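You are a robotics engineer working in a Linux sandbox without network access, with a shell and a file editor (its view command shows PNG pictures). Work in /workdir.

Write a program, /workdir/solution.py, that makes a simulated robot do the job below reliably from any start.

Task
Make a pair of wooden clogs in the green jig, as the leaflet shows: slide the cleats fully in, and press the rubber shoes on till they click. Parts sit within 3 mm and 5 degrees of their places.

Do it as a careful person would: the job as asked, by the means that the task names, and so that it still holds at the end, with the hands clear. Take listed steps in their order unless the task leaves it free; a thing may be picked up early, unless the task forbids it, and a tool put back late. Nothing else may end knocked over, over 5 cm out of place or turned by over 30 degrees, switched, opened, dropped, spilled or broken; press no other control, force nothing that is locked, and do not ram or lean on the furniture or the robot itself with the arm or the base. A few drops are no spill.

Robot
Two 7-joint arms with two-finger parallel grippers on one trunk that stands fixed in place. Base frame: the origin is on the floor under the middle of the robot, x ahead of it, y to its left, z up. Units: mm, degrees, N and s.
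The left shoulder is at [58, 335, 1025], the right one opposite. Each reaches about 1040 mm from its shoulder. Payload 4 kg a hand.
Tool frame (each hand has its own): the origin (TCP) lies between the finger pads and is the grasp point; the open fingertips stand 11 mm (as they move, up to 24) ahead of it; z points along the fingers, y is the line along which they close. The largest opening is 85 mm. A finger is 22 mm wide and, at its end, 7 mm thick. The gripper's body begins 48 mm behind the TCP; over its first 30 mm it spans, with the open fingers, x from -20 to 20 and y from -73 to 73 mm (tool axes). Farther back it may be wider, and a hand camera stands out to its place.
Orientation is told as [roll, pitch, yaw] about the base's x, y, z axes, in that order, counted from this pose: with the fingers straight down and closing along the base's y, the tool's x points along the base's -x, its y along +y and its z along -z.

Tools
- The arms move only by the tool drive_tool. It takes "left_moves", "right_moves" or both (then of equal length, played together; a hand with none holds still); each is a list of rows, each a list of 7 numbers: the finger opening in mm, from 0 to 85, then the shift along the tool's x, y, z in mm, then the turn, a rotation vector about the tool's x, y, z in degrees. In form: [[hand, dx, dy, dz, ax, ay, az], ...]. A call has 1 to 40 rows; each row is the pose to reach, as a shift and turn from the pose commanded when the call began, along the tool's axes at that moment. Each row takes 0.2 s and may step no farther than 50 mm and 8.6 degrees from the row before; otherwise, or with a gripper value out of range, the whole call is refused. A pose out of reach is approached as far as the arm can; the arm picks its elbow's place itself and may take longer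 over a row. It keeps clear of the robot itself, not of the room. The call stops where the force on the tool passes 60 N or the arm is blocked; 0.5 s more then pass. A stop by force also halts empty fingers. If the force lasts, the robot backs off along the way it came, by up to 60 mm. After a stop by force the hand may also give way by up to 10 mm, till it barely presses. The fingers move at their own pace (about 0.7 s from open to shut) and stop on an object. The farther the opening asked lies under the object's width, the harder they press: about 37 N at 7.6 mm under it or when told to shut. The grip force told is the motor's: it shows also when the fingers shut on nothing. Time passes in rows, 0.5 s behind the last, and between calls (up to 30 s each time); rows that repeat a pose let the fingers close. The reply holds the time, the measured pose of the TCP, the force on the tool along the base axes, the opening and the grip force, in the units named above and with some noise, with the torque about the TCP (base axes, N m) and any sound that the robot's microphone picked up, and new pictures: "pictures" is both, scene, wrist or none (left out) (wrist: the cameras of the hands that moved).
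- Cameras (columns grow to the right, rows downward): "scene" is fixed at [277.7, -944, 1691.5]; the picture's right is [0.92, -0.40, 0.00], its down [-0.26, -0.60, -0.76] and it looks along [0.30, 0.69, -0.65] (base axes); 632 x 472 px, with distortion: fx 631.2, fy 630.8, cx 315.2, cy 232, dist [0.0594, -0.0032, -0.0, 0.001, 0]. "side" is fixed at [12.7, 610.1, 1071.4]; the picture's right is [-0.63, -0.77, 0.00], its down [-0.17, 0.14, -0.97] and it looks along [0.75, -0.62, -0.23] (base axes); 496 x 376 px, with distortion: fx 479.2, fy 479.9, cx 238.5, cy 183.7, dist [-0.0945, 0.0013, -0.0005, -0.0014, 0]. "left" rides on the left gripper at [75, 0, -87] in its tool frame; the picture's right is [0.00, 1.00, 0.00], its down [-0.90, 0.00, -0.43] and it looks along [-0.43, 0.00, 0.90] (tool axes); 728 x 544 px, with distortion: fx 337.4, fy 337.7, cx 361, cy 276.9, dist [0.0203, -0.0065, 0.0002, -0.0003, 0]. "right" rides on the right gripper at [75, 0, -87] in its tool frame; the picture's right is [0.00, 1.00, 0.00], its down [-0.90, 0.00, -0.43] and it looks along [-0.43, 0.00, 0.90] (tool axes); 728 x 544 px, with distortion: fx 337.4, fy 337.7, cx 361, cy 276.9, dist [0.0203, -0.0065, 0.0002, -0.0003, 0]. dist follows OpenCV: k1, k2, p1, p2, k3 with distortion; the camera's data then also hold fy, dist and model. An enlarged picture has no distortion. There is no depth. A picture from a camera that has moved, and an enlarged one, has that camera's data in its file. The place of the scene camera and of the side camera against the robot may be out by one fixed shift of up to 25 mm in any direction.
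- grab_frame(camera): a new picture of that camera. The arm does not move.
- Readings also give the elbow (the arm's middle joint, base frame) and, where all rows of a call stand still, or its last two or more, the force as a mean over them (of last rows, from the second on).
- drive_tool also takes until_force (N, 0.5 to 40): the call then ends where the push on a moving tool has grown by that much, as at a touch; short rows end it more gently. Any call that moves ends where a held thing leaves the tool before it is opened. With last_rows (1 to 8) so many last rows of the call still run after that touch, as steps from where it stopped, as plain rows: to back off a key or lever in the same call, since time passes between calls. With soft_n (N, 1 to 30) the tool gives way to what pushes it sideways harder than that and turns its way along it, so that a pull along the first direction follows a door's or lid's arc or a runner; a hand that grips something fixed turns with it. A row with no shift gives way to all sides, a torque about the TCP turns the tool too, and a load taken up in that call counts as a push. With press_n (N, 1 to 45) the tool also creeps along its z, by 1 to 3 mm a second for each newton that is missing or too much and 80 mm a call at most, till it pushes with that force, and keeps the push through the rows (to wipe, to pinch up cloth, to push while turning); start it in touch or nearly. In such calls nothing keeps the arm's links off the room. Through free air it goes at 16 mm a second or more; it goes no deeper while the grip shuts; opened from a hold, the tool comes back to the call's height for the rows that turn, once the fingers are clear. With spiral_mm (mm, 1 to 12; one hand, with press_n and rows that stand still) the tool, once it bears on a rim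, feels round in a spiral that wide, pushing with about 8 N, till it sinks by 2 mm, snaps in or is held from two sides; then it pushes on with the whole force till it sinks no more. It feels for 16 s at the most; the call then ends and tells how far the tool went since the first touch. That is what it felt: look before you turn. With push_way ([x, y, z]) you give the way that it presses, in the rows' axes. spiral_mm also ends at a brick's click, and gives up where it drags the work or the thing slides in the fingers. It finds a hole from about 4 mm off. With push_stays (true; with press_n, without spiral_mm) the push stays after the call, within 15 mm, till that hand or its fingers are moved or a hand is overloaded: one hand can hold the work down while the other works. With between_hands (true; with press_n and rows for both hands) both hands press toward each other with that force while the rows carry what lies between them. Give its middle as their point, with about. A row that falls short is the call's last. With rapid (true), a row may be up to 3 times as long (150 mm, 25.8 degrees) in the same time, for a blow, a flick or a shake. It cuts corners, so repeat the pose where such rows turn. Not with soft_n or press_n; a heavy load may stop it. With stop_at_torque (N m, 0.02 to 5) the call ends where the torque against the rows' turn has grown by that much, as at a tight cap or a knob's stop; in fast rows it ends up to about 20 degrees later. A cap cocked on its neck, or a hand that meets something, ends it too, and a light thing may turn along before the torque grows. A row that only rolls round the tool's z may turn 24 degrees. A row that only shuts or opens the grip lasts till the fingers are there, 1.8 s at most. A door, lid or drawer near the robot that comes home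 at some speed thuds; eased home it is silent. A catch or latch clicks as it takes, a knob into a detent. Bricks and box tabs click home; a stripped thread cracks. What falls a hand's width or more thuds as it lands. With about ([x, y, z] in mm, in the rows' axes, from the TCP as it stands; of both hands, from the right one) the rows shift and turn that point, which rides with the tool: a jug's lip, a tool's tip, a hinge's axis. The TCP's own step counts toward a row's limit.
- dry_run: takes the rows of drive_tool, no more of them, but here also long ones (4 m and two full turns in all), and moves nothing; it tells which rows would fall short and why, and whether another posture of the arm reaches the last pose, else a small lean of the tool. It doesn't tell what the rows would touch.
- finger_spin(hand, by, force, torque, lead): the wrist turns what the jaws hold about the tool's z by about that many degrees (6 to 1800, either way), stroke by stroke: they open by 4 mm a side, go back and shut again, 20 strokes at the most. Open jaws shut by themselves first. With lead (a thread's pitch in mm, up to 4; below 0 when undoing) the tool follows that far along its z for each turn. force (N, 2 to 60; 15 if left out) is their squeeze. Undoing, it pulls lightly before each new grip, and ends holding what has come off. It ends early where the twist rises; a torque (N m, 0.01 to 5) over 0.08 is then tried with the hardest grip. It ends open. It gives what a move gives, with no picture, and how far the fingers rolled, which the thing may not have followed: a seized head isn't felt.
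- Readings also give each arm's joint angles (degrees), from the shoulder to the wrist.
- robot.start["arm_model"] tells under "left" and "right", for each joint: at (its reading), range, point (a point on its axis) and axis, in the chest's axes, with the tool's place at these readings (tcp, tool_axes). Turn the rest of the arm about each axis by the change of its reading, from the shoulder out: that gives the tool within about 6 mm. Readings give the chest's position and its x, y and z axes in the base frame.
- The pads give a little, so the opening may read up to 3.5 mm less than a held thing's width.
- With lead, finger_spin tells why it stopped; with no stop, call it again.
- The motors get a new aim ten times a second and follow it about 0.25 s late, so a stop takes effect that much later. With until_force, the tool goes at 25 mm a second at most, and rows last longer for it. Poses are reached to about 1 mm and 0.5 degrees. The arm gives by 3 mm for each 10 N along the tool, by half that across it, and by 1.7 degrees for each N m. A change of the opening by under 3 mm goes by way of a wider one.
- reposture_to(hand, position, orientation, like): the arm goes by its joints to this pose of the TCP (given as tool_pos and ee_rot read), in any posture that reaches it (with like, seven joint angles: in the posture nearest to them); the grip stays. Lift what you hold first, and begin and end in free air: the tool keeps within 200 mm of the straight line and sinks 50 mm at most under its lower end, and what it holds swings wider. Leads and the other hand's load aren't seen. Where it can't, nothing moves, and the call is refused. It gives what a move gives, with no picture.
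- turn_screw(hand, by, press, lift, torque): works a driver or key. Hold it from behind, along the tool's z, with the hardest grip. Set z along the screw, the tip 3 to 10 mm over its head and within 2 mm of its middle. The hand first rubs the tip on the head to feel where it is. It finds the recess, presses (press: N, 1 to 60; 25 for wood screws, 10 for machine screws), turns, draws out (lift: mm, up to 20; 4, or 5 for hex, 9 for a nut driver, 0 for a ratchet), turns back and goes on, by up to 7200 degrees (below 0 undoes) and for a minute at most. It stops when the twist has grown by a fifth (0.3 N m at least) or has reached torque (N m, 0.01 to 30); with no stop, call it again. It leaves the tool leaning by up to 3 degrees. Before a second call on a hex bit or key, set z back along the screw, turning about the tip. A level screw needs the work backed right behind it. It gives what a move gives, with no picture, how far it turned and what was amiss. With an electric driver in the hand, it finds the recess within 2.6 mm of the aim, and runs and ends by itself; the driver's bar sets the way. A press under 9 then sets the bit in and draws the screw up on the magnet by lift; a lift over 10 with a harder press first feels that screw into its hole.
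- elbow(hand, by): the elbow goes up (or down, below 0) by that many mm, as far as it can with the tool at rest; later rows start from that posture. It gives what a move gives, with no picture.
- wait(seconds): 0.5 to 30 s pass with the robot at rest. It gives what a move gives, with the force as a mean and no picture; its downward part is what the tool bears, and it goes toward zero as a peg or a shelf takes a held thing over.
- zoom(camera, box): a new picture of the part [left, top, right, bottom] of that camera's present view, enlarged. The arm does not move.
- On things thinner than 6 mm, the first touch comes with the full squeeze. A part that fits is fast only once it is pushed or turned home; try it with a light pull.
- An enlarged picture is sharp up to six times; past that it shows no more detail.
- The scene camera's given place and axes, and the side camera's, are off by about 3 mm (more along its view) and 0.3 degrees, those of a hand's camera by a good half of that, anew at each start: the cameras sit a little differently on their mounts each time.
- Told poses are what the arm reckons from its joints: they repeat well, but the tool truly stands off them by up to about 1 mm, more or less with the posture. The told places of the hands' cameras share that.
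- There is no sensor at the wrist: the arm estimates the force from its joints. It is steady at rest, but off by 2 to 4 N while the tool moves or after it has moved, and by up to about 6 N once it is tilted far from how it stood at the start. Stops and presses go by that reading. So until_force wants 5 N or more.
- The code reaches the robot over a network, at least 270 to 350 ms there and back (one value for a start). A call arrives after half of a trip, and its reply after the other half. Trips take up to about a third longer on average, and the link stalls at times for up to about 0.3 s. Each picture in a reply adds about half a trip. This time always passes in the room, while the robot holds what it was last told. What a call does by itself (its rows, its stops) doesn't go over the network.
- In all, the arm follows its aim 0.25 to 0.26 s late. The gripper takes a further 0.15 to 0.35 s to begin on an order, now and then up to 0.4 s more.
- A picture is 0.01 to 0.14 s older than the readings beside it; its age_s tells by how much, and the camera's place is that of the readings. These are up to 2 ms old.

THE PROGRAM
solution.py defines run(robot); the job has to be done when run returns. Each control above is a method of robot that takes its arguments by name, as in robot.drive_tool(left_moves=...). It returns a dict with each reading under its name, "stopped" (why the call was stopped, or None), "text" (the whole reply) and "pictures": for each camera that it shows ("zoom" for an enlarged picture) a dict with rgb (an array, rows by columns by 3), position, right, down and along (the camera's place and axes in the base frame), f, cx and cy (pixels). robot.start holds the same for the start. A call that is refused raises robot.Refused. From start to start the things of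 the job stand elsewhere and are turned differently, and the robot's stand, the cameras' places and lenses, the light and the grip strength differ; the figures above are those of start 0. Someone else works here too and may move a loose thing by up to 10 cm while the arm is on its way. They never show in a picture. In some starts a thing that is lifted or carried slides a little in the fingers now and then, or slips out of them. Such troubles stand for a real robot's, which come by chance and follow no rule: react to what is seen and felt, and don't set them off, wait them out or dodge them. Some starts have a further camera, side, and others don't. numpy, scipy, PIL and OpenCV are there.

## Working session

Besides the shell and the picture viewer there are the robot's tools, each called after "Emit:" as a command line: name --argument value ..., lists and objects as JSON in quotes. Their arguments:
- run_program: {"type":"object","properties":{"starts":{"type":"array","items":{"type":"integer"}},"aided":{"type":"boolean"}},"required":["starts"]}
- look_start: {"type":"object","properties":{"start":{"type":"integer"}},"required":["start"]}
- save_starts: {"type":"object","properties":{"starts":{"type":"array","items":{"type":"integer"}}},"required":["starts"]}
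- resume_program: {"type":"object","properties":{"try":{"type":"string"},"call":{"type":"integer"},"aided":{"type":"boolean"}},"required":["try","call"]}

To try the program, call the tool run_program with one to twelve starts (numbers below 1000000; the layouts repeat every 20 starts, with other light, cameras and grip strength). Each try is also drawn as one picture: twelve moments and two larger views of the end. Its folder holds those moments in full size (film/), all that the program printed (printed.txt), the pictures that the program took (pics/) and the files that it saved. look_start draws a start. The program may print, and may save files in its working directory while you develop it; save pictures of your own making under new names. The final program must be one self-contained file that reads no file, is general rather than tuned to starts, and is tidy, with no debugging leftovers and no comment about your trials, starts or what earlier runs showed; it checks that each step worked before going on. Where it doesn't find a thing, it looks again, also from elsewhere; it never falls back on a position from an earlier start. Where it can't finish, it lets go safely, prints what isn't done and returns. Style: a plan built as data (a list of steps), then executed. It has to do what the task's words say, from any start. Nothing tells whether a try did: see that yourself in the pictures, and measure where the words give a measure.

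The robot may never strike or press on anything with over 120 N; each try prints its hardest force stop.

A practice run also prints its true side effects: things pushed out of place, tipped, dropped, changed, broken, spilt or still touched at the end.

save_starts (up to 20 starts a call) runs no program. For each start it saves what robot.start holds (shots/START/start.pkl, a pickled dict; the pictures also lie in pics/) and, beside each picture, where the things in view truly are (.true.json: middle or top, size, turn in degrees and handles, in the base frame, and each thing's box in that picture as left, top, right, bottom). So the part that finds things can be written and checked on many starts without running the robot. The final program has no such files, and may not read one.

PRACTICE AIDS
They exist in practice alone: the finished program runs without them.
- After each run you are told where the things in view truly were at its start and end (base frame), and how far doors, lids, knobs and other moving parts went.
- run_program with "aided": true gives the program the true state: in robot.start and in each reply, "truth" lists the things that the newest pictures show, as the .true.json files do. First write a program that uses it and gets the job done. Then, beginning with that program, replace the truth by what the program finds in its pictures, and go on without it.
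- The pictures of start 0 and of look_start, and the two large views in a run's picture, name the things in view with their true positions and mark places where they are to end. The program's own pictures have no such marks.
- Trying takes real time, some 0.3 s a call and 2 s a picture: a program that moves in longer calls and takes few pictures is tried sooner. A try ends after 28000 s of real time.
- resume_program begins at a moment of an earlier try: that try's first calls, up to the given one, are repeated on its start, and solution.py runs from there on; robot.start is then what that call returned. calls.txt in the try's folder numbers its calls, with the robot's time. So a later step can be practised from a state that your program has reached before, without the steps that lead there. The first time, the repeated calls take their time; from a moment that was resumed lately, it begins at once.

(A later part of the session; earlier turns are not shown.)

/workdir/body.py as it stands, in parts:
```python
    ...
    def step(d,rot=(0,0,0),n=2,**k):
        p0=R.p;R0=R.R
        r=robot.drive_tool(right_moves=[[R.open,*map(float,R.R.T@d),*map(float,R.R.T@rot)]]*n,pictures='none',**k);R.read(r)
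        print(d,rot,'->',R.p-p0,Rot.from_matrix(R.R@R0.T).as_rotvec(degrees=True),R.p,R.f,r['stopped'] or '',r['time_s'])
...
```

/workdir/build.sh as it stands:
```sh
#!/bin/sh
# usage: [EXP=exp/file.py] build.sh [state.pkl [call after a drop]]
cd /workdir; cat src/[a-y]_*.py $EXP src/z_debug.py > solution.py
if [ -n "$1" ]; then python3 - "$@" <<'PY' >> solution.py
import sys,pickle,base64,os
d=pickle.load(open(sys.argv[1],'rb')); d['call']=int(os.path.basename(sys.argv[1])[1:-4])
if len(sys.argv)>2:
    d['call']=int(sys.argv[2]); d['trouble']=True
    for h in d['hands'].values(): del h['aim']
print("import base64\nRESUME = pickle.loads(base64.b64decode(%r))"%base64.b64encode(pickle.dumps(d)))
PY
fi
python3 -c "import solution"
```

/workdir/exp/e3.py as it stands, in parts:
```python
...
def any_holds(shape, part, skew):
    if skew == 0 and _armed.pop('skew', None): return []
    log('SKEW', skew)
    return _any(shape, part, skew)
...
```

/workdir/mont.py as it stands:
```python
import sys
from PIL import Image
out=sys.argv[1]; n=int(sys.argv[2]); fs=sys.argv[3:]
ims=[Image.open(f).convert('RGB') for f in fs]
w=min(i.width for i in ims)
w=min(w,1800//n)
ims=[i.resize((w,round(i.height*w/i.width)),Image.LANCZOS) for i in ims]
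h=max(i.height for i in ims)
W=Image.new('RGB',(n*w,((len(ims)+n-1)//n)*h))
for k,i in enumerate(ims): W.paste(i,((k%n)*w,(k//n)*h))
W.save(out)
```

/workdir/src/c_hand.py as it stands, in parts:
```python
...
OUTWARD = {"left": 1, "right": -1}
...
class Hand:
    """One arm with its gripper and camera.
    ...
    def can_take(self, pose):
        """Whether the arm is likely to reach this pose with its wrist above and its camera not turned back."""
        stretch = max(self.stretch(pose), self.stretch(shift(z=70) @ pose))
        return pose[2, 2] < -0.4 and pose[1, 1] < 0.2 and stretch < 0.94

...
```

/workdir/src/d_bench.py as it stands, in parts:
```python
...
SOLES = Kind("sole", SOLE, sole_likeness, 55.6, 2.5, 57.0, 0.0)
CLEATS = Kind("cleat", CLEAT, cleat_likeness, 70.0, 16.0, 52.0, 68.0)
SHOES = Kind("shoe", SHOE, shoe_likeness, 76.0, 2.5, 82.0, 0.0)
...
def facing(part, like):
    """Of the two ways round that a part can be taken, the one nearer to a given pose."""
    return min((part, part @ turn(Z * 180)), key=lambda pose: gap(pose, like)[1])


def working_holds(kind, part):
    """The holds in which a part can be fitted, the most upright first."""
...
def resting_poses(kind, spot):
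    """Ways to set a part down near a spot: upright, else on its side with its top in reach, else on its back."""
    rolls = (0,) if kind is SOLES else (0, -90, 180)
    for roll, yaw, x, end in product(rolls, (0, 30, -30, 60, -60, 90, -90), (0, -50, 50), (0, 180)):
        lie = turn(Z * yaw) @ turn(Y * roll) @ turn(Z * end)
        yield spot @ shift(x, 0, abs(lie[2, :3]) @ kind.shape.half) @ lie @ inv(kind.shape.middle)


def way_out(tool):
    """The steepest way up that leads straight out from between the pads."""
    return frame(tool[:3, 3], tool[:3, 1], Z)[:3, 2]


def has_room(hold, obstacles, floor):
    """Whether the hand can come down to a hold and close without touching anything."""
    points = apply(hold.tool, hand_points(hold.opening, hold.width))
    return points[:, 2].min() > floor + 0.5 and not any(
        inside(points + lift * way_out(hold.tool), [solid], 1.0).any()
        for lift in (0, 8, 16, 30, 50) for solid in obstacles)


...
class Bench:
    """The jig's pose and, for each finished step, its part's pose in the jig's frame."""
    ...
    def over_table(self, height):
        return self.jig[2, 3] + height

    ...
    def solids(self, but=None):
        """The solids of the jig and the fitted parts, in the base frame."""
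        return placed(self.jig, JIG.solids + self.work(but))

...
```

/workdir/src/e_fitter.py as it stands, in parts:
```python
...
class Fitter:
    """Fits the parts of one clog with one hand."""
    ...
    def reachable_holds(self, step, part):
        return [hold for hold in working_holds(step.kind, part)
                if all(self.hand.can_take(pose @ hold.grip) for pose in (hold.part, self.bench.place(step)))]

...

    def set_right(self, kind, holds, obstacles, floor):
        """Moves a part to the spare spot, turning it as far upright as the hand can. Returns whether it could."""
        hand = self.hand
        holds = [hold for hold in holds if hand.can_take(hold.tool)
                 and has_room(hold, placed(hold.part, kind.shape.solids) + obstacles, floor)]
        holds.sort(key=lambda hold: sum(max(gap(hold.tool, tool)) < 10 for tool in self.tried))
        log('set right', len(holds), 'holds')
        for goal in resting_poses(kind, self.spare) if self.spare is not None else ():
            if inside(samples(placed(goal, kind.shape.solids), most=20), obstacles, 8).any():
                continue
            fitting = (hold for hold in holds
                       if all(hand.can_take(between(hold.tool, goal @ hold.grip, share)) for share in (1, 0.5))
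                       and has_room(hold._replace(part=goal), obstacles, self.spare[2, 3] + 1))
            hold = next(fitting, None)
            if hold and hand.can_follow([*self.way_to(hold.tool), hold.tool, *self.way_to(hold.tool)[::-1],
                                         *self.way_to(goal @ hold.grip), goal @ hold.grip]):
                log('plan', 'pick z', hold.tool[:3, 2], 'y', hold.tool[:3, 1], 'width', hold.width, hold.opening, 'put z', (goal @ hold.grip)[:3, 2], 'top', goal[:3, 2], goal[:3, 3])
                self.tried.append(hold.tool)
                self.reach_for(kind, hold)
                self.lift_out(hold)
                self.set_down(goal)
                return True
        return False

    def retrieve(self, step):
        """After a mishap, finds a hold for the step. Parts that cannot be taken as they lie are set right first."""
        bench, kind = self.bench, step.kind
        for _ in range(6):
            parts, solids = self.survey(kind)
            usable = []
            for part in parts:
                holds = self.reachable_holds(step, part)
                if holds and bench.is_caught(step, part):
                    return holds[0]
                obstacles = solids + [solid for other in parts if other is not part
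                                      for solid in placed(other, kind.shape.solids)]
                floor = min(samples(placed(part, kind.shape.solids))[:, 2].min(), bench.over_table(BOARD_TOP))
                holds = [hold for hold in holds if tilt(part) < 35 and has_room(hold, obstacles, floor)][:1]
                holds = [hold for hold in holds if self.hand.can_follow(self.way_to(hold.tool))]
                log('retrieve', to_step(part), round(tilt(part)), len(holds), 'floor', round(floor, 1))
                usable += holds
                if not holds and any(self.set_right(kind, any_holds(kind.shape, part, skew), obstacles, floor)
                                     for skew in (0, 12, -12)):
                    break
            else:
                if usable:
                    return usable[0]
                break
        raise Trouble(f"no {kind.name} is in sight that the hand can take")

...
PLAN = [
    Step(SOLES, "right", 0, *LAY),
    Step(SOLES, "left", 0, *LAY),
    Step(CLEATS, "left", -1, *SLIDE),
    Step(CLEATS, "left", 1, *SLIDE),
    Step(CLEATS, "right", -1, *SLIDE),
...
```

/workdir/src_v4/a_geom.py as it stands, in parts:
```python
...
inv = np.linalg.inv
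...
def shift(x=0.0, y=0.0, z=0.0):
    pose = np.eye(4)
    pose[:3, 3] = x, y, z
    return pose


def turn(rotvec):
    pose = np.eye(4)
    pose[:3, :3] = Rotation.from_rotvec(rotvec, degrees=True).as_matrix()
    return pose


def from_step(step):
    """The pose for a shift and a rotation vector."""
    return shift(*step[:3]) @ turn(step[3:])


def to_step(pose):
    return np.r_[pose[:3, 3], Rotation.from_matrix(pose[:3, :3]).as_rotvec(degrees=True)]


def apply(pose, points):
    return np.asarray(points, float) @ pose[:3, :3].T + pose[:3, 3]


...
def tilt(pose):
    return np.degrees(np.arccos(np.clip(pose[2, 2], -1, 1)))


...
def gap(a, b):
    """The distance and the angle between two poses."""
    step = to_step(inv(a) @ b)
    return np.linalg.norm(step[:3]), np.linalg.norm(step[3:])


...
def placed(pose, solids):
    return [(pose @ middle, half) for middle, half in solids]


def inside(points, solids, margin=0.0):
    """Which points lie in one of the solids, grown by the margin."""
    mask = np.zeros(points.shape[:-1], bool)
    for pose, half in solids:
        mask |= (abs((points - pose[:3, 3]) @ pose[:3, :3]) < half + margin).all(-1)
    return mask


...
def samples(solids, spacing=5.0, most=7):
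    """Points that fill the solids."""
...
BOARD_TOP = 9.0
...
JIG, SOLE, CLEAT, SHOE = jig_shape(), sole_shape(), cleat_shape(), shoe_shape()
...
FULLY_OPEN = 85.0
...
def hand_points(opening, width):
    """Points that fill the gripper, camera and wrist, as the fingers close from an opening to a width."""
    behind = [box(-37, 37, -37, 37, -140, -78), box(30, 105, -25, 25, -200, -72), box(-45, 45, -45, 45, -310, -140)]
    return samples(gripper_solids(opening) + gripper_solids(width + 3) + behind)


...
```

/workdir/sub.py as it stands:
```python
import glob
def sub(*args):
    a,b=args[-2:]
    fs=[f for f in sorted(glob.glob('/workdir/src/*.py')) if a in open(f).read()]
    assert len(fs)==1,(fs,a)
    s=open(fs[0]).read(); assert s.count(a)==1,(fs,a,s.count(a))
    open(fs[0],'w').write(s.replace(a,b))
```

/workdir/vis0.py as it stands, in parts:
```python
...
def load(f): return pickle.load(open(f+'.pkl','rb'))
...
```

```bash
cd /workdir && cp -r src src_v5 && cat > t23.py <<'EOF'
from dev import *
import time
st=pickle.load(open('runs/039_start127/s033.pkl','rb'))
b=Bench(); b.jig=st['jig']; b.fitted={PLAN[i]:p for i,p in st['fitted'].items()}
class R: start={**st['start'],**{f'{s}_{k}':v for s in OUTWARD for k,v in dict(tool_pos=[0,0,0],ee_rot=[0,0,0],wrist_force=[0,0,0],grip_width=85).items()},'left_joint angles':[0]*7,'right_joint angles':[0]*7}
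h=Hand(R,'left')
loose=[s for x,y,sh in ((588,198,CLEAT),(650,205,CLEAT),(713,209,SHOE),(776,215,SHOE)) for s in placed(shift(x,y,749)@turn(Z*5),sh.solids)]
obst=b.solids()+loose
part0=from_step(np.array([686.23,158.08,764.05,-4.72,64.28,-159.79])); part0=facing(part0,np.eye(4))
print(part0)
def settle(roll,y,yaw):
    p=shift(686,y,800)@turn(Z*yaw)@turn(X*roll)
    P=samples(placed(p,SOLE.solids),3,30)
    for dz in np.arange(0,70,.5):
        Q=P-Z*dz
        if Q[:,2].min()<740 or inside(Q,obst).any(): return shift(z=-dz+.5)@p
parts=[part0]+[settle(r,y,5) for r,y in ((37,160),(30,158),(22,155),(15,150),(52,158),(65,155),(85,150),(-20,140),(-35,140))]
for part in parts:
  floor=min(samples(placed(part,SOLE.solids))[:,2].min(),b.over_table(BOARD_TOP))
  out=[sum(has_room(o,obst,floor) and h.can_take(o.tool) for o in working_holds(SOLES,part))]
  for skew in (0,12,-12,24,-24):
    H=[o for o in any_holds(SOLE,part,skew) if h.can_take(o.tool)]
    G=[o for o in H if has_room(o,placed(o.part,SOLE.solids)+obst,floor)]
    out.append((skew,len(H),len(G),sorted({round(o.width) for o in G})))
  print(to_step(part)[[1,2,3]],out)
EOF
time python3 t23.py
```

```text
Still running in the background as job /tmp/bash_jobs.1000/f286e7430a8a (pid 10854).
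```

```bash
cat /tmp/bash_jobs.1000/f286e7430a8a/stdout; nproc; uptime; kill -- -$(cat /tmp/bash_jobs.1000/f286e7430a8a/pid)
```

```text
2
 04:02:43 up 15:36,  0 users,  load average: 1.11, 0.95, 0.66
```

```bash
cd /workdir && python3 - <<'EOF'
from sub import sub
sub('''    found = []
    for (middle, half), axis, sign in product(placed(part, shape.solids), range(3), (1, -1)):
        closing, width = sign * middle[:3, axis], 2 * half[axis]
        if width > FULLY_OPEN - 4 or abs(closing[2]) > 0.7:''','''    found, (middle, half) = [], placed(part, shape.solids)[0]
    for axis, sign in product(range(3), (1, -1)):
        closing, width = sign * middle[:3, axis], 2 * half[axis]
        if width > FULLY_OPEN - 6 or abs(closing[2]) > 0.85:''')
sub('''(8, 4, 0, -4, -8)):''','''(8, 4, 0, -4, -8, -16)):''')
sub('''    points = apply(hold.tool, hand_points(hold.opening, hold.width))
    return points[:, 2].min() > floor + 0.5 and not any(
        inside(points + lift * way_out(hold.tool), [solid], 1.0).any()
        for lift in (0, 8, 16, 30, 50) for solid in obstacles)''','''    points, way = apply(hold.tool, hand_points(hold.opening, hold.width)), way_out(hold.tool)
    low = points[points[:, 2] < floor + 110]
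    return points[:, 2].min() > floor + 0.5 and not any(
        inside(low + lift * way, [solid], 1.0).any() for lift in (0, 8, 16, 30, 50) for solid in obstacles)''')
EOF
time timeout 500 python3 -u t23.py
```

```text
[[  0.99  -0.1    0.1  686.23]
 [  0.14   0.71  -0.69 158.08]
 [ -0.     0.69   0.72 764.05]
 [  0.     0.     0.     1.  ]]
[158.08 764.05  43.75] [np.int64(0), (0, 518, 90, [16]), (12, 496, 126, [16]), (-12, 488, 45, [16]), (24, 426, 160, [16]), (-24, 116, 0, [])]
[160.   770.5   36.98] [np.int64(0), (0, 516, 74, [16]), (12, 448, 132, [16]), (-12, 360, 39, [16, 56]), (24, 446, 192, [16]), (-24, 120, 10, [56])]
[158.   772.5   29.98] [0, (0, 230, 11, [56]), (12, 112, 0, []), (-12, 186, 28, [56]), (24, 52, 0, []), (-24, 128, 27, [56])]
[155.   773.5   21.99] [np.int64(10), (0, 230, 41, [56]), (12, 182, 1, [56]), (-12, 196, 61, [56]), (24, 56, 0, []), (-24, 130, 26, [56])]
[150.   775.    14.99] [np.int64(22), (0, 238, 66, [56]), (12, 182, 13, [56]), (-12, 206, 70, [56]), (24, 64, 0, []), (-24, 130, 28, [56])]
[158.   768.    51.97] [np.int64(0), (0, 466, 123, [16]), (12, 424, 177, [16]), (-12, 476, 69, [16]), (24, 416, 220, [16]), (-24, 378, 29, [16])]
[155.   772.    64.96] [np.int64(0), (0, 422, 211, [16]), (12, 420, 265, [16]), (-12, 350, 141, [16]), (24, 414, 291, [16]), (-24, 358, 91, [16])]
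[150.   775.    84.94] [np.int64(0), (0, 420, 336, [16]), (12, 382, 298, [16]), (-12, 420, 291, [16]), (24, 332, 245, [16]), (-24, 424, 192, [16])]
[140.   790.5  -19.99] [np.int64(22), (0, 286, 126, [56]), (12, 210, 75, [56]), (-12, 212, 72, [56]), (24, 128, 28, [56]), (-24, 80, 12, [56])]
[140.   795.   -34.98] [np.int64(22), (0, 458, 271, [16, 56]), (12, 210, 75, [56]), (-12, 340, 193, [16, 56]), (24, 130, 28, [56]), (-24, 374, 248, [16, 56])]
real	2m44.195s
user	2m40.623s
sys	0m0.187s
```

```bash
cd /workdir && python3 - <<'EOF'
from sub import sub
sub('''    """Ways to set a part down near a spot: upright, else on its side with its top in reach, else on its back."""
    rolls = (0,) if kind is SOLES else (0, -90, 180)
    for roll, yaw, x, end in product(rolls, (0, 30, -30, 60, -60, 90, -90), (0, -50, 50), (0, 180)):
        lie = turn(Z * yaw) @ turn(Y * roll) @ turn(Z * end)
''','''    """Ways to set a part down near a spot, upright first. A sole may also be leant so that it sinks
    flat; the others may go on their side with their top in reach, or on their back."""
    rolls = np.outer((0, 35, -35), X) if kind is SOLES else np.outer((0, -90, 180), Y)
    for roll, yaw, x, end in product(rolls, (0, 30, -30, 60, -60, 90, -90), (0, -45, -90, 45), (0, 180)):
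        lie = turn(Z * yaw) @ turn(roll) @ turn(Z * end)
''')
sub('''    def set_right(self, kind, holds, obstacles, floor):
        """Moves a part to the spare spot, turning it as far upright as the hand can. Returns whether it could."""
''','''    def set_right(self, kind, holds, obstacles, floor, useless):
        """Moves a part to the spare spot, turning it as far upright as the hand can, and never into
        a pose that has proved useless. Returns whether it could."""
''')
sub('''            if inside(samples(placed(goal, kind.shape.solids), most=20), obstacles, 8).any():
                continue
''','''            if (inside(samples(placed(goal, kind.shape.solids), most=20), obstacles, 8).any()
                    or any(max(gap(facing(goal, pose), pose)) < 15 for pose in useless)):
                continue
''')
sub('''        bench, kind = self.bench, step.kind
        for _ in range(6):''','''        bench, kind, useless = self.bench, step.kind, []
        for _ in range(6):''')
sub('''                usable += holds
                if not holds and any(self.set_right(kind, any_holds(kind.shape, part, skew), obstacles, floor)
                                     for skew in (0, 12, -12)):
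                    break
''','''                usable += holds
                if not holds:
                    useless.append(part)
                    if any(self.set_right(kind, any_holds(kind.shape, part, skew), obstacles, floor, useless)
                           for skew in (0, 12, -12)):
                        break
''')
EOF
cat > t24.py <<'EOF'
from dev import *
import time
class R:
    Refused=Exception
    def __init__(s,st): s.start={**st['start'],**{f'{s}_{k}':v for s in OUTWARD for k,v in dict(tool_pos=[0,0,0],ee_rot=[0,0,0],wrist_force=[0,0,0],grip_width=85).items()},'left_joint angles':[0]*7,'right_joint angles':[0]*7}
def log(*a): print(*a,flush=True)
def mk(path):
    st=pickle.load(open(path,'rb'))
    b=Bench(); b.jig=st['jig']; b.fitted={PLAN[i]:p for i,p in st['fitted'].items()}
    f=Fitter(R(st),'left',b); f.spare=st['fitters']['left']['spare']
    f.hand.can_follow=lambda p:True
    f.reach_for=f.lift_out=lambda *a:None
    f.set_down=lambda g:setattr(f,'goal',g)
    return f,b
f,b=mk('runs/039_start126/s127.pkl')
obst=b.solids()+placed(shift(744,209,749)@turn(Z*-14),SHOE.solids)+placed(shift(805,195,749)@turn(Z*-14),SHOE.solids)
for kind in (CLEATS,SHOES):
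  for roll,yaw in ((-90,0),(90,0),(180,0),(90,90),(-90,90),(90,45)):
    lie=turn(Z*yaw)@turn(Y*roll)
    part=f.spare@shift(0,0,abs(lie[2,:3])@kind.shape.half)@lie@inv(kind.shape.middle); useless=[]; print('==',kind.name,roll,yaw)
    for k in range(6):
        useless.append(part); t=time.time()
        if not f.set_right(kind,any_holds(kind.shape,part,0),obst,747.9,useless): print('FAIL'); break
        part=f.goal
        if tilt(part)<1 and f.reachable_holds(PLAN[3],part): print('ok',k+1,round(time.time()-t)); break
f,b=mk('runs/039_start127/s033.pkl'); f.spare=shift(678,310,748.5)@turn(Z*5)
loose=[s for x,y,sh in ((588,198,CLEAT),(650,205,CLEAT),(713,209,SHOE),(776,215,SHOE)) for s in placed(shift(x,y,749)@turn(Z*5),sh.solids)]
part=from_step(np.array([686.23,158.08,764.05,-4.72,64.28,-159.79])); t=time.time()
print(f.set_right(SOLES,any_holds(SOLE,part,0),b.solids()+loose,739.8,[part]),time.time()-t)
EOF
time timeout 550 python3 -u t24.py
```

```text
== cleat -90 0
ok 1 8
== cleat 90 0
ok 2 9
== cleat 180 0
ok 2 13
== cleat 90 90
ok 2 8
== cleat -90 90
ok 1 8
== cleat 90 45
ok 2 8
== shoe -90 0
ok 1 11
== shoe 90 0
ok 2 11
== shoe 180 0
ok 2 17
== shoe 90 90
ok 2 11
== shoe -90 90
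ok 1 11
== shoe 90 45
ok 2 11
True 4.962866544723511
real	3m40.026s
user	3m34.333s
sys	0m0.141s
```

```bash
cd /workdir && grep -E "INJECT|TROUBLE|=====" runs/039_start127/log.txt | head -5; grep -E "INJECT|TROUBLE|=====" runs/039_start126/log.txt | head -14; ./build.sh runs/039_start127/s033.pkl 44; sed -n 42,47p runs/039_start127/calls.txt | cut -c1-150
```

```text
[14] ===== right sole
[33] ===== left sole
[40] INJECT carry 0.55
[43] TROUBLE dropped on purpose
[57] TROUBLE no sole is in sight that the hand can take
[14] ===== right sole
[21] INJECT carry 0.43
[24] TROUBLE dropped on purpose
[55] ===== left sole
[74] ===== left near cleat
[81] INJECT carry 0.23
[84] TROUBLE dropped on purpose
[127] ===== left far cleat
[134] INJECT side -43 763.7797580679329
[137] TROUBLE dropped on purpose
[281] TROUBLE no cleat is in sight that the hand can take
[425] TROUBLE no cleat is in sight that the hand can take
[569] TROUBLE no cleat is in sight that the hand can take
[713] TROUBLE no cleat is in sight that the hand can take
42 92.5 s drive_tool
43 93.8 s drive_tool
44 97.0 s drive_tool
45 100.0 s drive_tool
46 100.3 s grab_frame
47 103.6 s drive_tool
```

```bash
cd /workdir && ./build.sh runs/039_start127/s033.pkl 43
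```

```text
(no output)
```

Emit:
resume_program --try "039_start127" --call 43 --aided true

```text
start 127: the program ran to its end; ended at 831 s after 156 calls; force stops 0; side effects: none; picture: runs/040_start127/film.png
truly, at the start (base frame, mm): clog sole middle [673.0, 314.0, 757.0], turned -85.0 degrees; dovetailed cleat middle [588.0, 198.0, 765.0], turned -85.0 degrees; dovetailed cleat middle [651.0, 203.0, 765.0], turned -85.0 degrees; clog sole middle [659.0, -373.0, 757.0], turned -93.0 degrees; dovetailed cleat middle [569.0, -260.0, 765.0], turned -93.0 degrees; dovetailed cleat middle [632.0, -263.0, 765.0], turned -93.0 degrees; rubber shoe middle [713.0, 209.0, 755.0], turned -85.0 degrees; rubber shoe middle [776.0, 215.0, 755.0], turned -85.0 degrees; rubber shoe middle [695.0, -267.0, 755.0], turned -93.0 degrees; rubber shoe middle [758.0, -270.0, 755.0], turned -93.0 degrees; parts board middle [678.0, 256.0, 744.0], turned -85.0 degrees; parts board middle [662.0, -315.0, 744.0], turned -93.0 degrees; clog jig middle [707.0, -20.0, 763.0], turned -90.0 degrees
truly, at the end (base frame, mm): clog sole middle [687.0, 153.0, 770.0], turned -82.0 degrees; dovetailed cleat middle [588.0, 198.0, 765.0], turned -85.0 degrees; dovetailed cleat middle [650.0, 205.0, 765.0], turned -85.0 degrees; clog sole middle [706.0, -67.0, 772.0], turned -90.0 degrees; dovetailed cleat middle [569.0, -260.0, 765.0], turned -93.0 degrees; dovetailed cleat middle [632.0, -263.0, 765.0], turned -93.0 degrees; rubber shoe middle [713.0, 209.0, 755.0], turned -85.0 degrees; rubber shoe middle [776.0, 215.0, 755.0], turned -85.0 degrees; rubber shoe middle [695.0, -267.0, 755.0], turned -93.0 degrees; rubber shoe middle [758.0, -270.0, 755.0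], turned -93.0 degrees; parts board middle [662.0, -315.0, 744.0], turned -93.0 degrees; parts board middle [678.0, 256.0, 744.0], turned -85.0 degrees; clog jig middle [707.0, -20.0, 763.0], turned -90.0 degrees
left sole: resumed
left sole: no sole is in sight that the hand can take
left sole: no sole is in sight that the hand can take
left sole: no sole is in sight that the hand can take
left sole: no sole is in sight that the hand can take
left sole: no sole is in sight that the hand can take
left sole: no sole is in sight that the hand can take
left sole: no sole is in sight that the hand can take
left sole: no sole is in sight that the hand can take
left sole: no sole is in sight that the hand can take
left sole: no sole is in sight that the hand can take
left sole: no sole is in sight that the hand can take
Giving up: no sole is in sight that the hand can take
Not done: left sole, left near cleat, left far cleat, right near cleat, right far cleat, right near shoe, right far shoe, left near shoe, left far shoe
```

```bash
cd /workdir && ./brief.sh 040_start127 260 | head -20; cat brief.sh; python3 -c "
import pickle;d=pickle.load(open('runs/039_start127/s033.pkl','rb'));print(d['fitters'])"
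```

```text
[43] ===== left sole
[43] TROUBLE resumed
[58] reposture [61.4, 38.1, 85.7, 104.1, -56.0, 56.3, 41.2] (np.float64(0.5899347128864298), np.float64(0.20751775029090466))
[58] retrieve [ 685.94  158.05  764.03   -4.74   64.25 -159.76] 44 0 floor 739.8
[58] set right 120 holds
[58] set right 149 holds
[58] set right 92 holds
[58] TROUBLE no sole is in sight that the hand can take
[72] reposture [61.4, 38.1, 85.5, 104.0, -55.6, 56.2, 40.6] (np.float64(0.4108230046379566), np.float64(0.22360677504513995))
[72] retrieve [ 686.06  158.16  763.91   -4.71   64.31 -159.74] 44 0 floor 739.6
[72] set right 92 holds
[72] set right 135 holds
[72] set right 44 holds
[72] TROUBLE no sole is in sight that the hand can take
[86] REFUSED reposture_to it found no way there; nothing moved
[86] reposture [8.6, 16.9, 0.1, 102.3, 5.7, 36.3, -12.5] (np.float64(0.8407971797830964), np.float64(0.23717876415582234))
[86] retrieve [ 686.09  158.2   763.58   -4.77   64.29 -159.8 ] 44 0 floor 739.3
[86] set right 92 holds
[86] set right 133 holds
[86] set right 42 holds
#!/bin/sh
f=runs/$1/log.txt; [ -f $f ] || f=runs/$1/printed.txt
grep -v -E 'lying|detect|^\[[0-9]+\]   (jig|measure)|^(left|right) |TRUTH|calibrate|find jig|\] repo ' $f | cut -c1-${2:-200}
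{'left': {'source': None, 'spare': None, 'posture': [61.6, 40.5, 88.6, 104.2, -58.7, 59.0, 43.1]}, 'right': {'source': array([[ 9.98482483e-01,  5.50702316e-02,  0.00000000e+00,
         6.58373380e+02],
       [-5.50702316e-02,  9.98482483e-01,  0.00000000e+00,
        -3.72787880e+02],
       [ 0.00000000e+00,  0.00000000e+00,  1.00000000e+00,
         7.48244420e+02],
       [ 0.00000000e+00,  0.00000000e+00,  0.00000000e+00,
         1.00000000e+00]]), 'spare': array([[ 9.98482483e-01,  5.50702316e-02,  0.00000000e+00,
         6.58373380e+02],
       [-5.50702316e-02,  9.98482483e-01,  0.00000000e+00,
        -3.72787880e+02],
       [ 0.00000000e+00,  0.00000000e+00,  1.00000000e+00,
         7.47598976e+02],
       [ 0.00000000e+00,  0.00000000e+00,  0.00000000e+00,
         1.00000000e+00]]), 'posture': [37.3, 19.6, 45.9, 104.3, -25.4, 38.7, 20.5]}}
```

```bash
cd /workdir && ./build.sh runs/039_start127/s033.pkl 43 && echo "RESUME['fitters']['left']['spare'] = shift(673, 314, 748) @ turn(Z * 5)" >> solution.py
```

```text
(no output)
```

Emit:
resume_program --try "039_start127" --call 43 --aided true

```text
start 127: the program ran to its end; ended at 631 s after 227 calls; force stops 0; side effects: none; picture: runs/041_start127/film.png
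truly, at the start (base frame, mm): clog sole middle [673.0, 314.0, 757.0], turned -85.0 degrees; dovetailed cleat middle [588.0, 198.0, 765.0], turned -85.0 degrees; dovetailed cleat middle [651.0, 203.0, 765.0], turned -85.0 degrees; clog sole middle [659.0, -373.0, 757.0], turned -93.0 degrees; dovetailed cleat middle [569.0, -260.0, 765.0], turned -93.0 degrees; dovetailed cleat middle [632.0, -263.0, 765.0], turned -93.0 degrees; rubber shoe middle [713.0, 209.0, 755.0], turned -85.0 degrees; rubber shoe middle [776.0, 215.0, 755.0], turned -85.0 degrees; rubber shoe middle [695.0, -267.0, 755.0], turned -93.0 degrees; rubber shoe middle [758.0, -270.0, 755.0], turned -93.0 degrees; parts board middle [678.0, 256.0, 744.0], turned -85.0 degrees; parts board middle [662.0, -315.0, 744.0], turned -93.0 degrees; clog jig middle [707.0, -20.0, 763.0], turned -90.0 degrees
truly, at the end (base frame, mm): clog sole middle [706.0, 27.0, 772.0], turned -90.0 degrees; dovetailed cleat middle [660.0, 27.0, 790.0], turned -90.0 degrees; dovetailed cleat middle [753.0, 27.0, 790.0], turned -90.0 degrees; clog sole middle [706.0, -67.0, 772.0], turned -90.0 degrees; dovetailed cleat middle [661.0, -67.0, 790.0], turned -90.0 degrees; dovetailed cleat middle [752.0, -67.0, 790.0], turned -90.0 degrees; rubber shoe middle [753.0, 27.0, 805.0], turned -90.0 degrees; rubber shoe middle [660.0, 27.0, 805.0], turned -90.0 degrees; rubber shoe middle [661.0, -67.0, 805.0], turned -90.0 degrees; rubber shoe middle [752.0, -67.0, 805.0], turned -90.0 degrees; parts board middle [662.0, -315.0, 744.0], turned -93.0 degrees; parts board middle [678.0, 256.0, 744.0], turned -85.0 degrees; clog jig middle [707.0, -20.0, 763.0], turned -90.0 degrees
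left sole: resumed
Both clogs are finished.
```

```bash
cd /workdir && ./brief.sh 041_start127 260 | head -14; for s in 128 129 130 131; do echo == $s; ./brief.sh 039_start$s 230 | grep -E "=====|INJECT|TROUBLE|retrieve|plan" | awk '{print}' | cut -c1-170 | grep -B3 -A1 "in sight" | head -40; done
```

```text
[43] ===== left sole
[43] TROUBLE resumed
[58] reposture [61.4, 38.1, 85.7, 104.0, -55.6, 56.4, 40.7] (np.float64(0.6159369268143786), np.float64(0.2271106713943225))
[58] retrieve [ 686.09  158.33  764.13   -4.74   64.38 -159.73] 44 0 floor 739.8
[58] set right 91 holds
[59] plan pick z [ 0.1  -0.71 -0.69] y [ 0.1  -0.69  0.72] width 16.0 29.0 put z [ 0.07 -0.82 -0.57] top [ 0.05 -0.57  0.82] [672.6  318.57 768.08]
[62] take 16.0 16.0 [ 0.82  0.06 -0.06 -0.11  0.16  0.13] lean 46
[65] set down [-0.67 -0.22  0.94  0.2   0.05  0.07] [0.6 1.2 0.7]
[83] reposture [61.4, 38.2, 85.6, 103.9, -55.5, 56.4, 40.6] (np.float64(0.5991236764874784), np.float64(0.2937975547600675))
[84] retrieve [ 672.33  327.58  748.61   -0.     -0.   -172.96] 0 1 floor 747.2
[87] take 56.0 55.6 [ 0.83  0.01 -0.7   0.02  0.2  -0.06] lean 15
[90]   in hand [ 0.19 -0.01 -0.12  0.02  0.02 -0.  ] 0.88 195
[92] push -1.5 [ 2.84 -0.69 15.77] [-0.4  0.4  2.1]
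[93] dipped [ 3.04 -0.59  8.77] [-0.3  2.6  4.4]
== 128
[510] plan pick z [ 0.85 -0.14 -0.5 ] y [-0.16 -0.99 -0.01] width 76.0 85.0 put z [-0.18  0.48 -0.86] top [-0.35  0.94  0.  ] [ 640.78 -377.21  758.03]
[533] retrieve [ 636.27 -364.81  759.5    84.81  -58.9    83.73] 91 0 floor 748.2
[534] plan pick z [-0.17  0.47 -0.87] y [-0.94 -0.35 -0.  ] width 76.0 85.0 put z [ 0.86 -0.15 -0.49] top [0. 0. 1.] [ 687.81 -379.57  747.03]
[543] TROUBLE no shoe is in sight that the hand can take
[558] retrieve [ 687.02 -379.01  761.53  179.16  -15.81    1.38] 179 0 floor 748.3
== 129
== 130
== 131
[570] retrieve [ 827.96 -245.84  749.02   -0.     -0.   -179.19] 0 1 floor 746.0
[570] retrieve [ 684.47 -361.73  760.37  -70.03   68.99   69.21] 90 0 floor 746.0
[571] plan pick z [ 0.01 -0.5  -0.87] y [1.   0.01 0.01] width 76.0 85.0 put z [ 0.87  0.01 -0.5 ] top [0. 0. 1.] [ 735.13 -354.34  746.98]
[580] TROUBLE no shoe is in sight that the hand can take
[601] retrieve [ 827.95 -245.06  748.04   -0.     -0.   -178.95] 0 1 floor 746.7
--
[759] retrieve [ 827.92 -246.03  748.93    0.      0.      0.92] 0 1 floor 745.1
[759] retrieve [ 684.29 -361.94  760.2   -70.15   69.39   69.11] 91 0 floor 745.1
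[760] plan pick z [ 0.01 -0.5  -0.87] y [1.   0.01 0.  ] width 76.0 85.0 put z [ 0.87  0.01 -0.49] top [0. 0. 1.] [ 735.13 -354.34  746.98]
[769] TROUBLE no shoe is in sight that the hand can take
[790] retrieve [ 828.75 -245.15  747.93   -0.     -0.   -178.89] 0 1 floor 746.4
--
[948] retrieve [ 828.95 -245.88  748.77    0.      0.      1.04] 0 1 floor 746.9
[948] retrieve [ 684.37 -361.58  760.73  -69.75   69.19   69.19] 90 0 floor 746.9
[949] plan pick z [ 0.01 -0.5  -0.87] y [1. 0. 0.] width 76.0 85.0 put z [ 0.87  0.01 -0.5 ] top [0. 0. 1.] [ 735.13 -354.34  746.98]
[958] TROUBLE no shoe is in sight that the hand can take
[979] retrieve [ 828.67 -245.33  748.67    0.      0.      1.18] 0 1 floor 746.5
```

```bash
cd /workdir && ./brief.sh 039_start131 200 | awk -F'[][]' '$2>=395 && $2<=680' | grep -v "set right" | head -70; grep TRUTH runs/039_start131/log.txt | awk -F'[][]' '$2>=400 && $2<=680' | python3 -c "
import sys,re
for l in sys.stdin:
    n=l.split()[0]; T=eval(l.split('TRUTH')[1]); print(n,[t for t in T if t[0]=='shoe' and t[1][1]<0])" | head -40
```

```text
[412] reposture [-44.1, 35.3, -73.8, 101.7, 55.7, 53.3, -49.0] (np.float64(0.6590150377243063), np.float64(0.3605550008177892))
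[412] retrieve [ 694.96 -106.87  791.51 -170.29   22.25    1.4 ] 172 0 floor 747.0
[413] plan pick z [ 0.71 -0.09 -0.7 ] y [-0.26 -0.96 -0.14] width 76.0 85.0 put z [ 0.01 -0.68 -0.73] top [ 0.02 -1.    0.  ] [ 685.03 -348.64  757.98]
[416] take 75.5 76.0 [ 0.98 -0.73 -1.08  0.17  0.2   0.16] lean 46
[419] set down [-2.52  0.23 -0.37 -0.15  0.09  0.07] [-1.9  0.3  2.2]
[443] reposture [-44.7, 35.5, -74.3, 102.0, 56.0, 53.0, -49.1] (np.float64(0.4899776832903942), np.float64(0.14673721987120789))
[444] retrieve [ 827.48 -245.92  748.06   -0.     -0.   -179.07] 0 1 floor 746.3
[444] retrieve [ 684.9  -361.49  760.35  -70.48   69.09   69.39] 91 0 floor 746.3
[445] plan pick z [ 0.01 -0.5  -0.87] y [1.   0.01 0.01] width 76.0 85.0 put z [ 0.87  0.01 -0.49] top [0. 0. 1.] [ 735.13 -354.34  746.98]
[448] take 75.5 76.0 [-0.39 -0.28 -2.2   0.24 -0.   -0.03] lean 30
[451] set down [-0.81  0.06  1.69  0.2   0.09  0.13] [-0.1 -1.7 -0.5]
[475] retrieve [ 827.67 -245.01  748.24   -0.     -0.   -179.06] 0 1 floor 746.1
[475] retrieve [ 734.3  -354.65  760.41  179.95    1.8     2.03] 179 0 floor 746.1
[476] plan pick z [ 0.87  0.02 -0.5 ] y [ 0.02 -1.    0.  ] width 76.0 85.0 put z [ 0.01 -0.52 -0.85] top [ 0.02 -1.    0.  ] [ 685.03 -348.64  757.98]
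[479] take 75.5 76.0 [ 1.39  0.25 -0.43  0.11  0.1  -0.24] lean 60
[482] set down [-2.55 -0.34  0.18  0.01 -0.11 -0.  ] [-1.   0.1  1.8]
[506] reposture [-44.2, 35.4, -73.8, 101.7, 55.4, 53.3, -48.4] (np.float64(0.4039034235878092), np.float64(0.41178911738277707))
[507] retrieve [ 827.72 -245.56  748.66   -0.     -0.   -179.16] 0 1 floor 746.0
[507] retrieve [ 684.16 -361.38  760.3   -69.6    68.84   69.35] 90 0 floor 746.0
[508] plan pick z [ 0.01 -0.5  -0.87] y [1.   0.01 0.01] width 76.0 85.0 put z [ 0.87  0.01 -0.5 ] top [0. 0. 1.] [ 735.13 -354.34  746.98]
[511] take 75.5 76.0 [-0.31  1.19 -2.44 -0.13  0.4   0.06] lean 30
[514] set down [ 0.83 -0.04  1.67  0.1  -0.29 -0.14] [0.4 1.2 0.5]
[538] retrieve [ 827.87 -245.05  748.47   -0.     -0.   -179.16] 0 1 floor 746.5
[538] retrieve [ 736.77 -354.82  760.97  179.64    1.66    1.89] 179 0 floor 746.5
[539] plan pick z [ 0.87  0.01 -0.5 ] y [ 0.02 -1.    0.01] width 76.0 85.0 put z [ 0.01 -0.52 -0.86] top [ 0.02 -1.    0.  ] [ 685.03 -348.64  757.98]
[542] take 75.5 76.0 [ 0.64  0.12 -0.41 -0.09 -0.    0.28] lean 60
[545] set down [-2.74  0.24  0.28 -0.03  0.1  -0.09] [-1.6 -0.4  2. ]
[569] reposture [-44.6, 35.5, -74.1, 102.0, 56.0, 52.9, -49.0] (np.float64(0.5460978967244019), np.float64(0.09999999999999247))
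[570] retrieve [ 827.96 -245.84  749.02   -0.     -0.   -179.19] 0 1 floor 746.0
[570] retrieve [ 684.47 -361.73  760.37  -70.03   68.99   69.21] 90 0 floor 746.0
[571] plan pick z [ 0.01 -0.5  -0.87] y [1.   0.01 0.01] width 76.0 85.0 put z [ 0.87  0.01 -0.5 ] top [0. 0. 1.] [ 735.13 -354.34  746.98]
[574] take 75.5 76.0 [-0.08 -0.15 -2.33  0.22 -0.   -0.04] lean 30
[577] set down [ 0.25  0.25  1.88  0.2  -0.4   0.23] [-0.8 -2.   1.5]
[580] TROUBLE no shoe is in sight that the hand can take
[601] retrieve [ 827.95 -245.06  748.04   -0.     -0.   -178.95] 0 1 floor 746.7
[601] retrieve [ 735.36 -354.69  760.46  179.97    2.05    2.01] 179 0 floor 746.7
[602] plan pick z [ 0.87  0.02 -0.5 ] y [ 0.02 -1.    0.  ] width 76.0 85.0 put z [ 0.01 -0.52 -0.85] top [ 0.02 -1.    0.  ] [ 685.03 -348.64  757.98]
[605] take 75.5 76.0 [ 0.89  0.77 -0.8  -0.28  0.4   0.08] lean 60
[608] set down [-2.56 -0.54  0.11  0.16  0.08  0.09] [-2.6 -0.2  1.2]
[632] reposture [-44.3, 35.6, -74.2, 102.0, 56.4, 53.2, -49.5] (np.float64(0.7386760690636154), np.float64(0.19613305173724993))
[633] retrieve [ 828.35 -245.74  748.27   -0.     -0.   -178.96] 0 1 floor 746.3
[633] retrieve [ 683.87 -361.43  759.92  -70.17   69.31   69.16] 91 0 floor 746.3
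[634] plan pick z [ 0.01 -0.5  -0.87] y [1.   0.01 0.  ] width 76.0 85.0 put z [ 0.87  0.01 -0.49] top [0. 0. 1.] [ 735.13 -354.34  746.98]
[637] take 75.5 76.0 [-0.   -0.17 -2.81  0.04  0.1  -0.24] lean 30
[640] set down [0.03 0.02 1.15 0.1  0.09 0.16] [-0.6 -2.  -1.7]
[664] retrieve [ 828.06 -245.11  748.45    0.      0.      1.1 ] 0 1 floor 746.4
[664] retrieve [ 733.36 -353.77  758.53  179.55    1.42    2.05] 179 0 floor 745.0
[665] plan pick z [ 0.87  0.01 -0.5 ] y [ 0.02 -1.    0.01] width 76.0 85.0 put z [ 0.01 -0.52 -0.85] top [ 0.02 -1.    0.  ] [ 685.03 -348.64  757.98]
[668] take 75.5 76.0 [ 2.33 -1.69 -2.39  0.24  0.    0.09] lean 60
[671] set down [-3.37 -0.06  0.3  -0.24 -0.1   0.09] [-0.6 -1.7 -0.3]
[400] [('shoe', [696.0, -106.0, 785.0], -105.0, 171), ('shoe', [828.0, -246.0, 755.0], -89.0, 0)]
[431] [('shoe', [686.0, -355.0, 760.0], 1.0, 90), ('shoe', [828.0, -246.0, 755.0], -89.0, 0)]
[463] [('shoe', [735.0, -356.0, 755.0], -89.0, 180), ('shoe', [828.0, -246.0, 755.0], -89.0, 0)]
[494] [('shoe', [685.0, -355.0, 760.0], 0.0, 90), ('shoe', [828.0, -246.0, 755.0], -89.0, 0)]
[526] [('shoe', [738.0, -356.0, 755.0], -89.0, 180), ('shoe', [829.0, -246.0, 755.0], -89.0, 0)]
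[557] [('shoe', [685.0, -356.0, 760.0], 1.0, 90), ('shoe', [829.0, -246.0, 755.0], -89.0, 0)]
[589] [('shoe', [736.0, -356.0, 755.0], -89.0, 180), ('shoe', [829.0, -246.0, 755.0], -89.0, 0)]
[620] [('shoe', [685.0, -355.0, 760.0], 1.0, 90), ('shoe', [829.0, -246.0, 755.0], -89.0, 0)]
[652] [('shoe', [735.0, -356.0, 755.0], -89.0, 180), ('shoe', [829.0, -246.0, 755.0], -89.0, 0)]
```

```bash
cd /workdir/runs/039_start131 && ls v4[34]*; grep -E "^\[44[0-9]\]|^\[43[0-9]\]" log.txt | grep -v TRUTH | cut -c1-200; python3 ../../mont.py /tmp/m.png 3 $(ls v4[34]*close* | tail -6)
```

```text
v435_116_close.jpg
v435_117_close.jpg
v435_118_close.jpg
v441_119_close.jpg
v441_120_close.jpg
v441_121_close.jpg
[435]   lying [ 827.3  -245.96  754.56] top [-0.03 -0.01  1.  ] 0.91 379 323 False True
[435]   lying [ 827.3  -245.96  754.56] top [-0.03 -0.01  1.  ] 0.9 379 319 True True
[441]   lying [ 684.81 -354.99  760.29] top [-0.01  1.   -0.01] 0.77 505 293 False True
[443] repo time_s: 1432.7 | left_tool_pos: [581.4, 269.4, 993.6] | left_ee_rot: [0.2, 24.9, -179.7] | left_wrist_force: [0.9, 0.4, -0.4] | left_moment: [-0.04, 0.04, -0.12] | left_grip_width: 77.0 | l
[443] reposture [-44.7, 35.5, -74.3, 102.0, 56.0, 53.0, -49.1] (np.float64(0.4899776832903942), np.float64(0.14673721987120789))
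[444] retrieve [ 827.48 -245.92  748.06   -0.     -0.   -179.07] 0 1 floor 746.3
[444] retrieve [ 684.9  -361.49  760.35  -70.48   69.09   69.39] 91 0 floor 746.3
[444] set right 700 holds
[445] plan pick z [ 0.01 -0.5  -0.87] y [1.   0.01 0.01] width 76.0 85.0 put z [ 0.87  0.01 -0.49] top [0. 0. 1.] [ 735.13 -354.34  746.98]
[448] take 75.5 76.0 [-0.39 -0.28 -2.2   0.24 -0.   -0.03] lean 30
```

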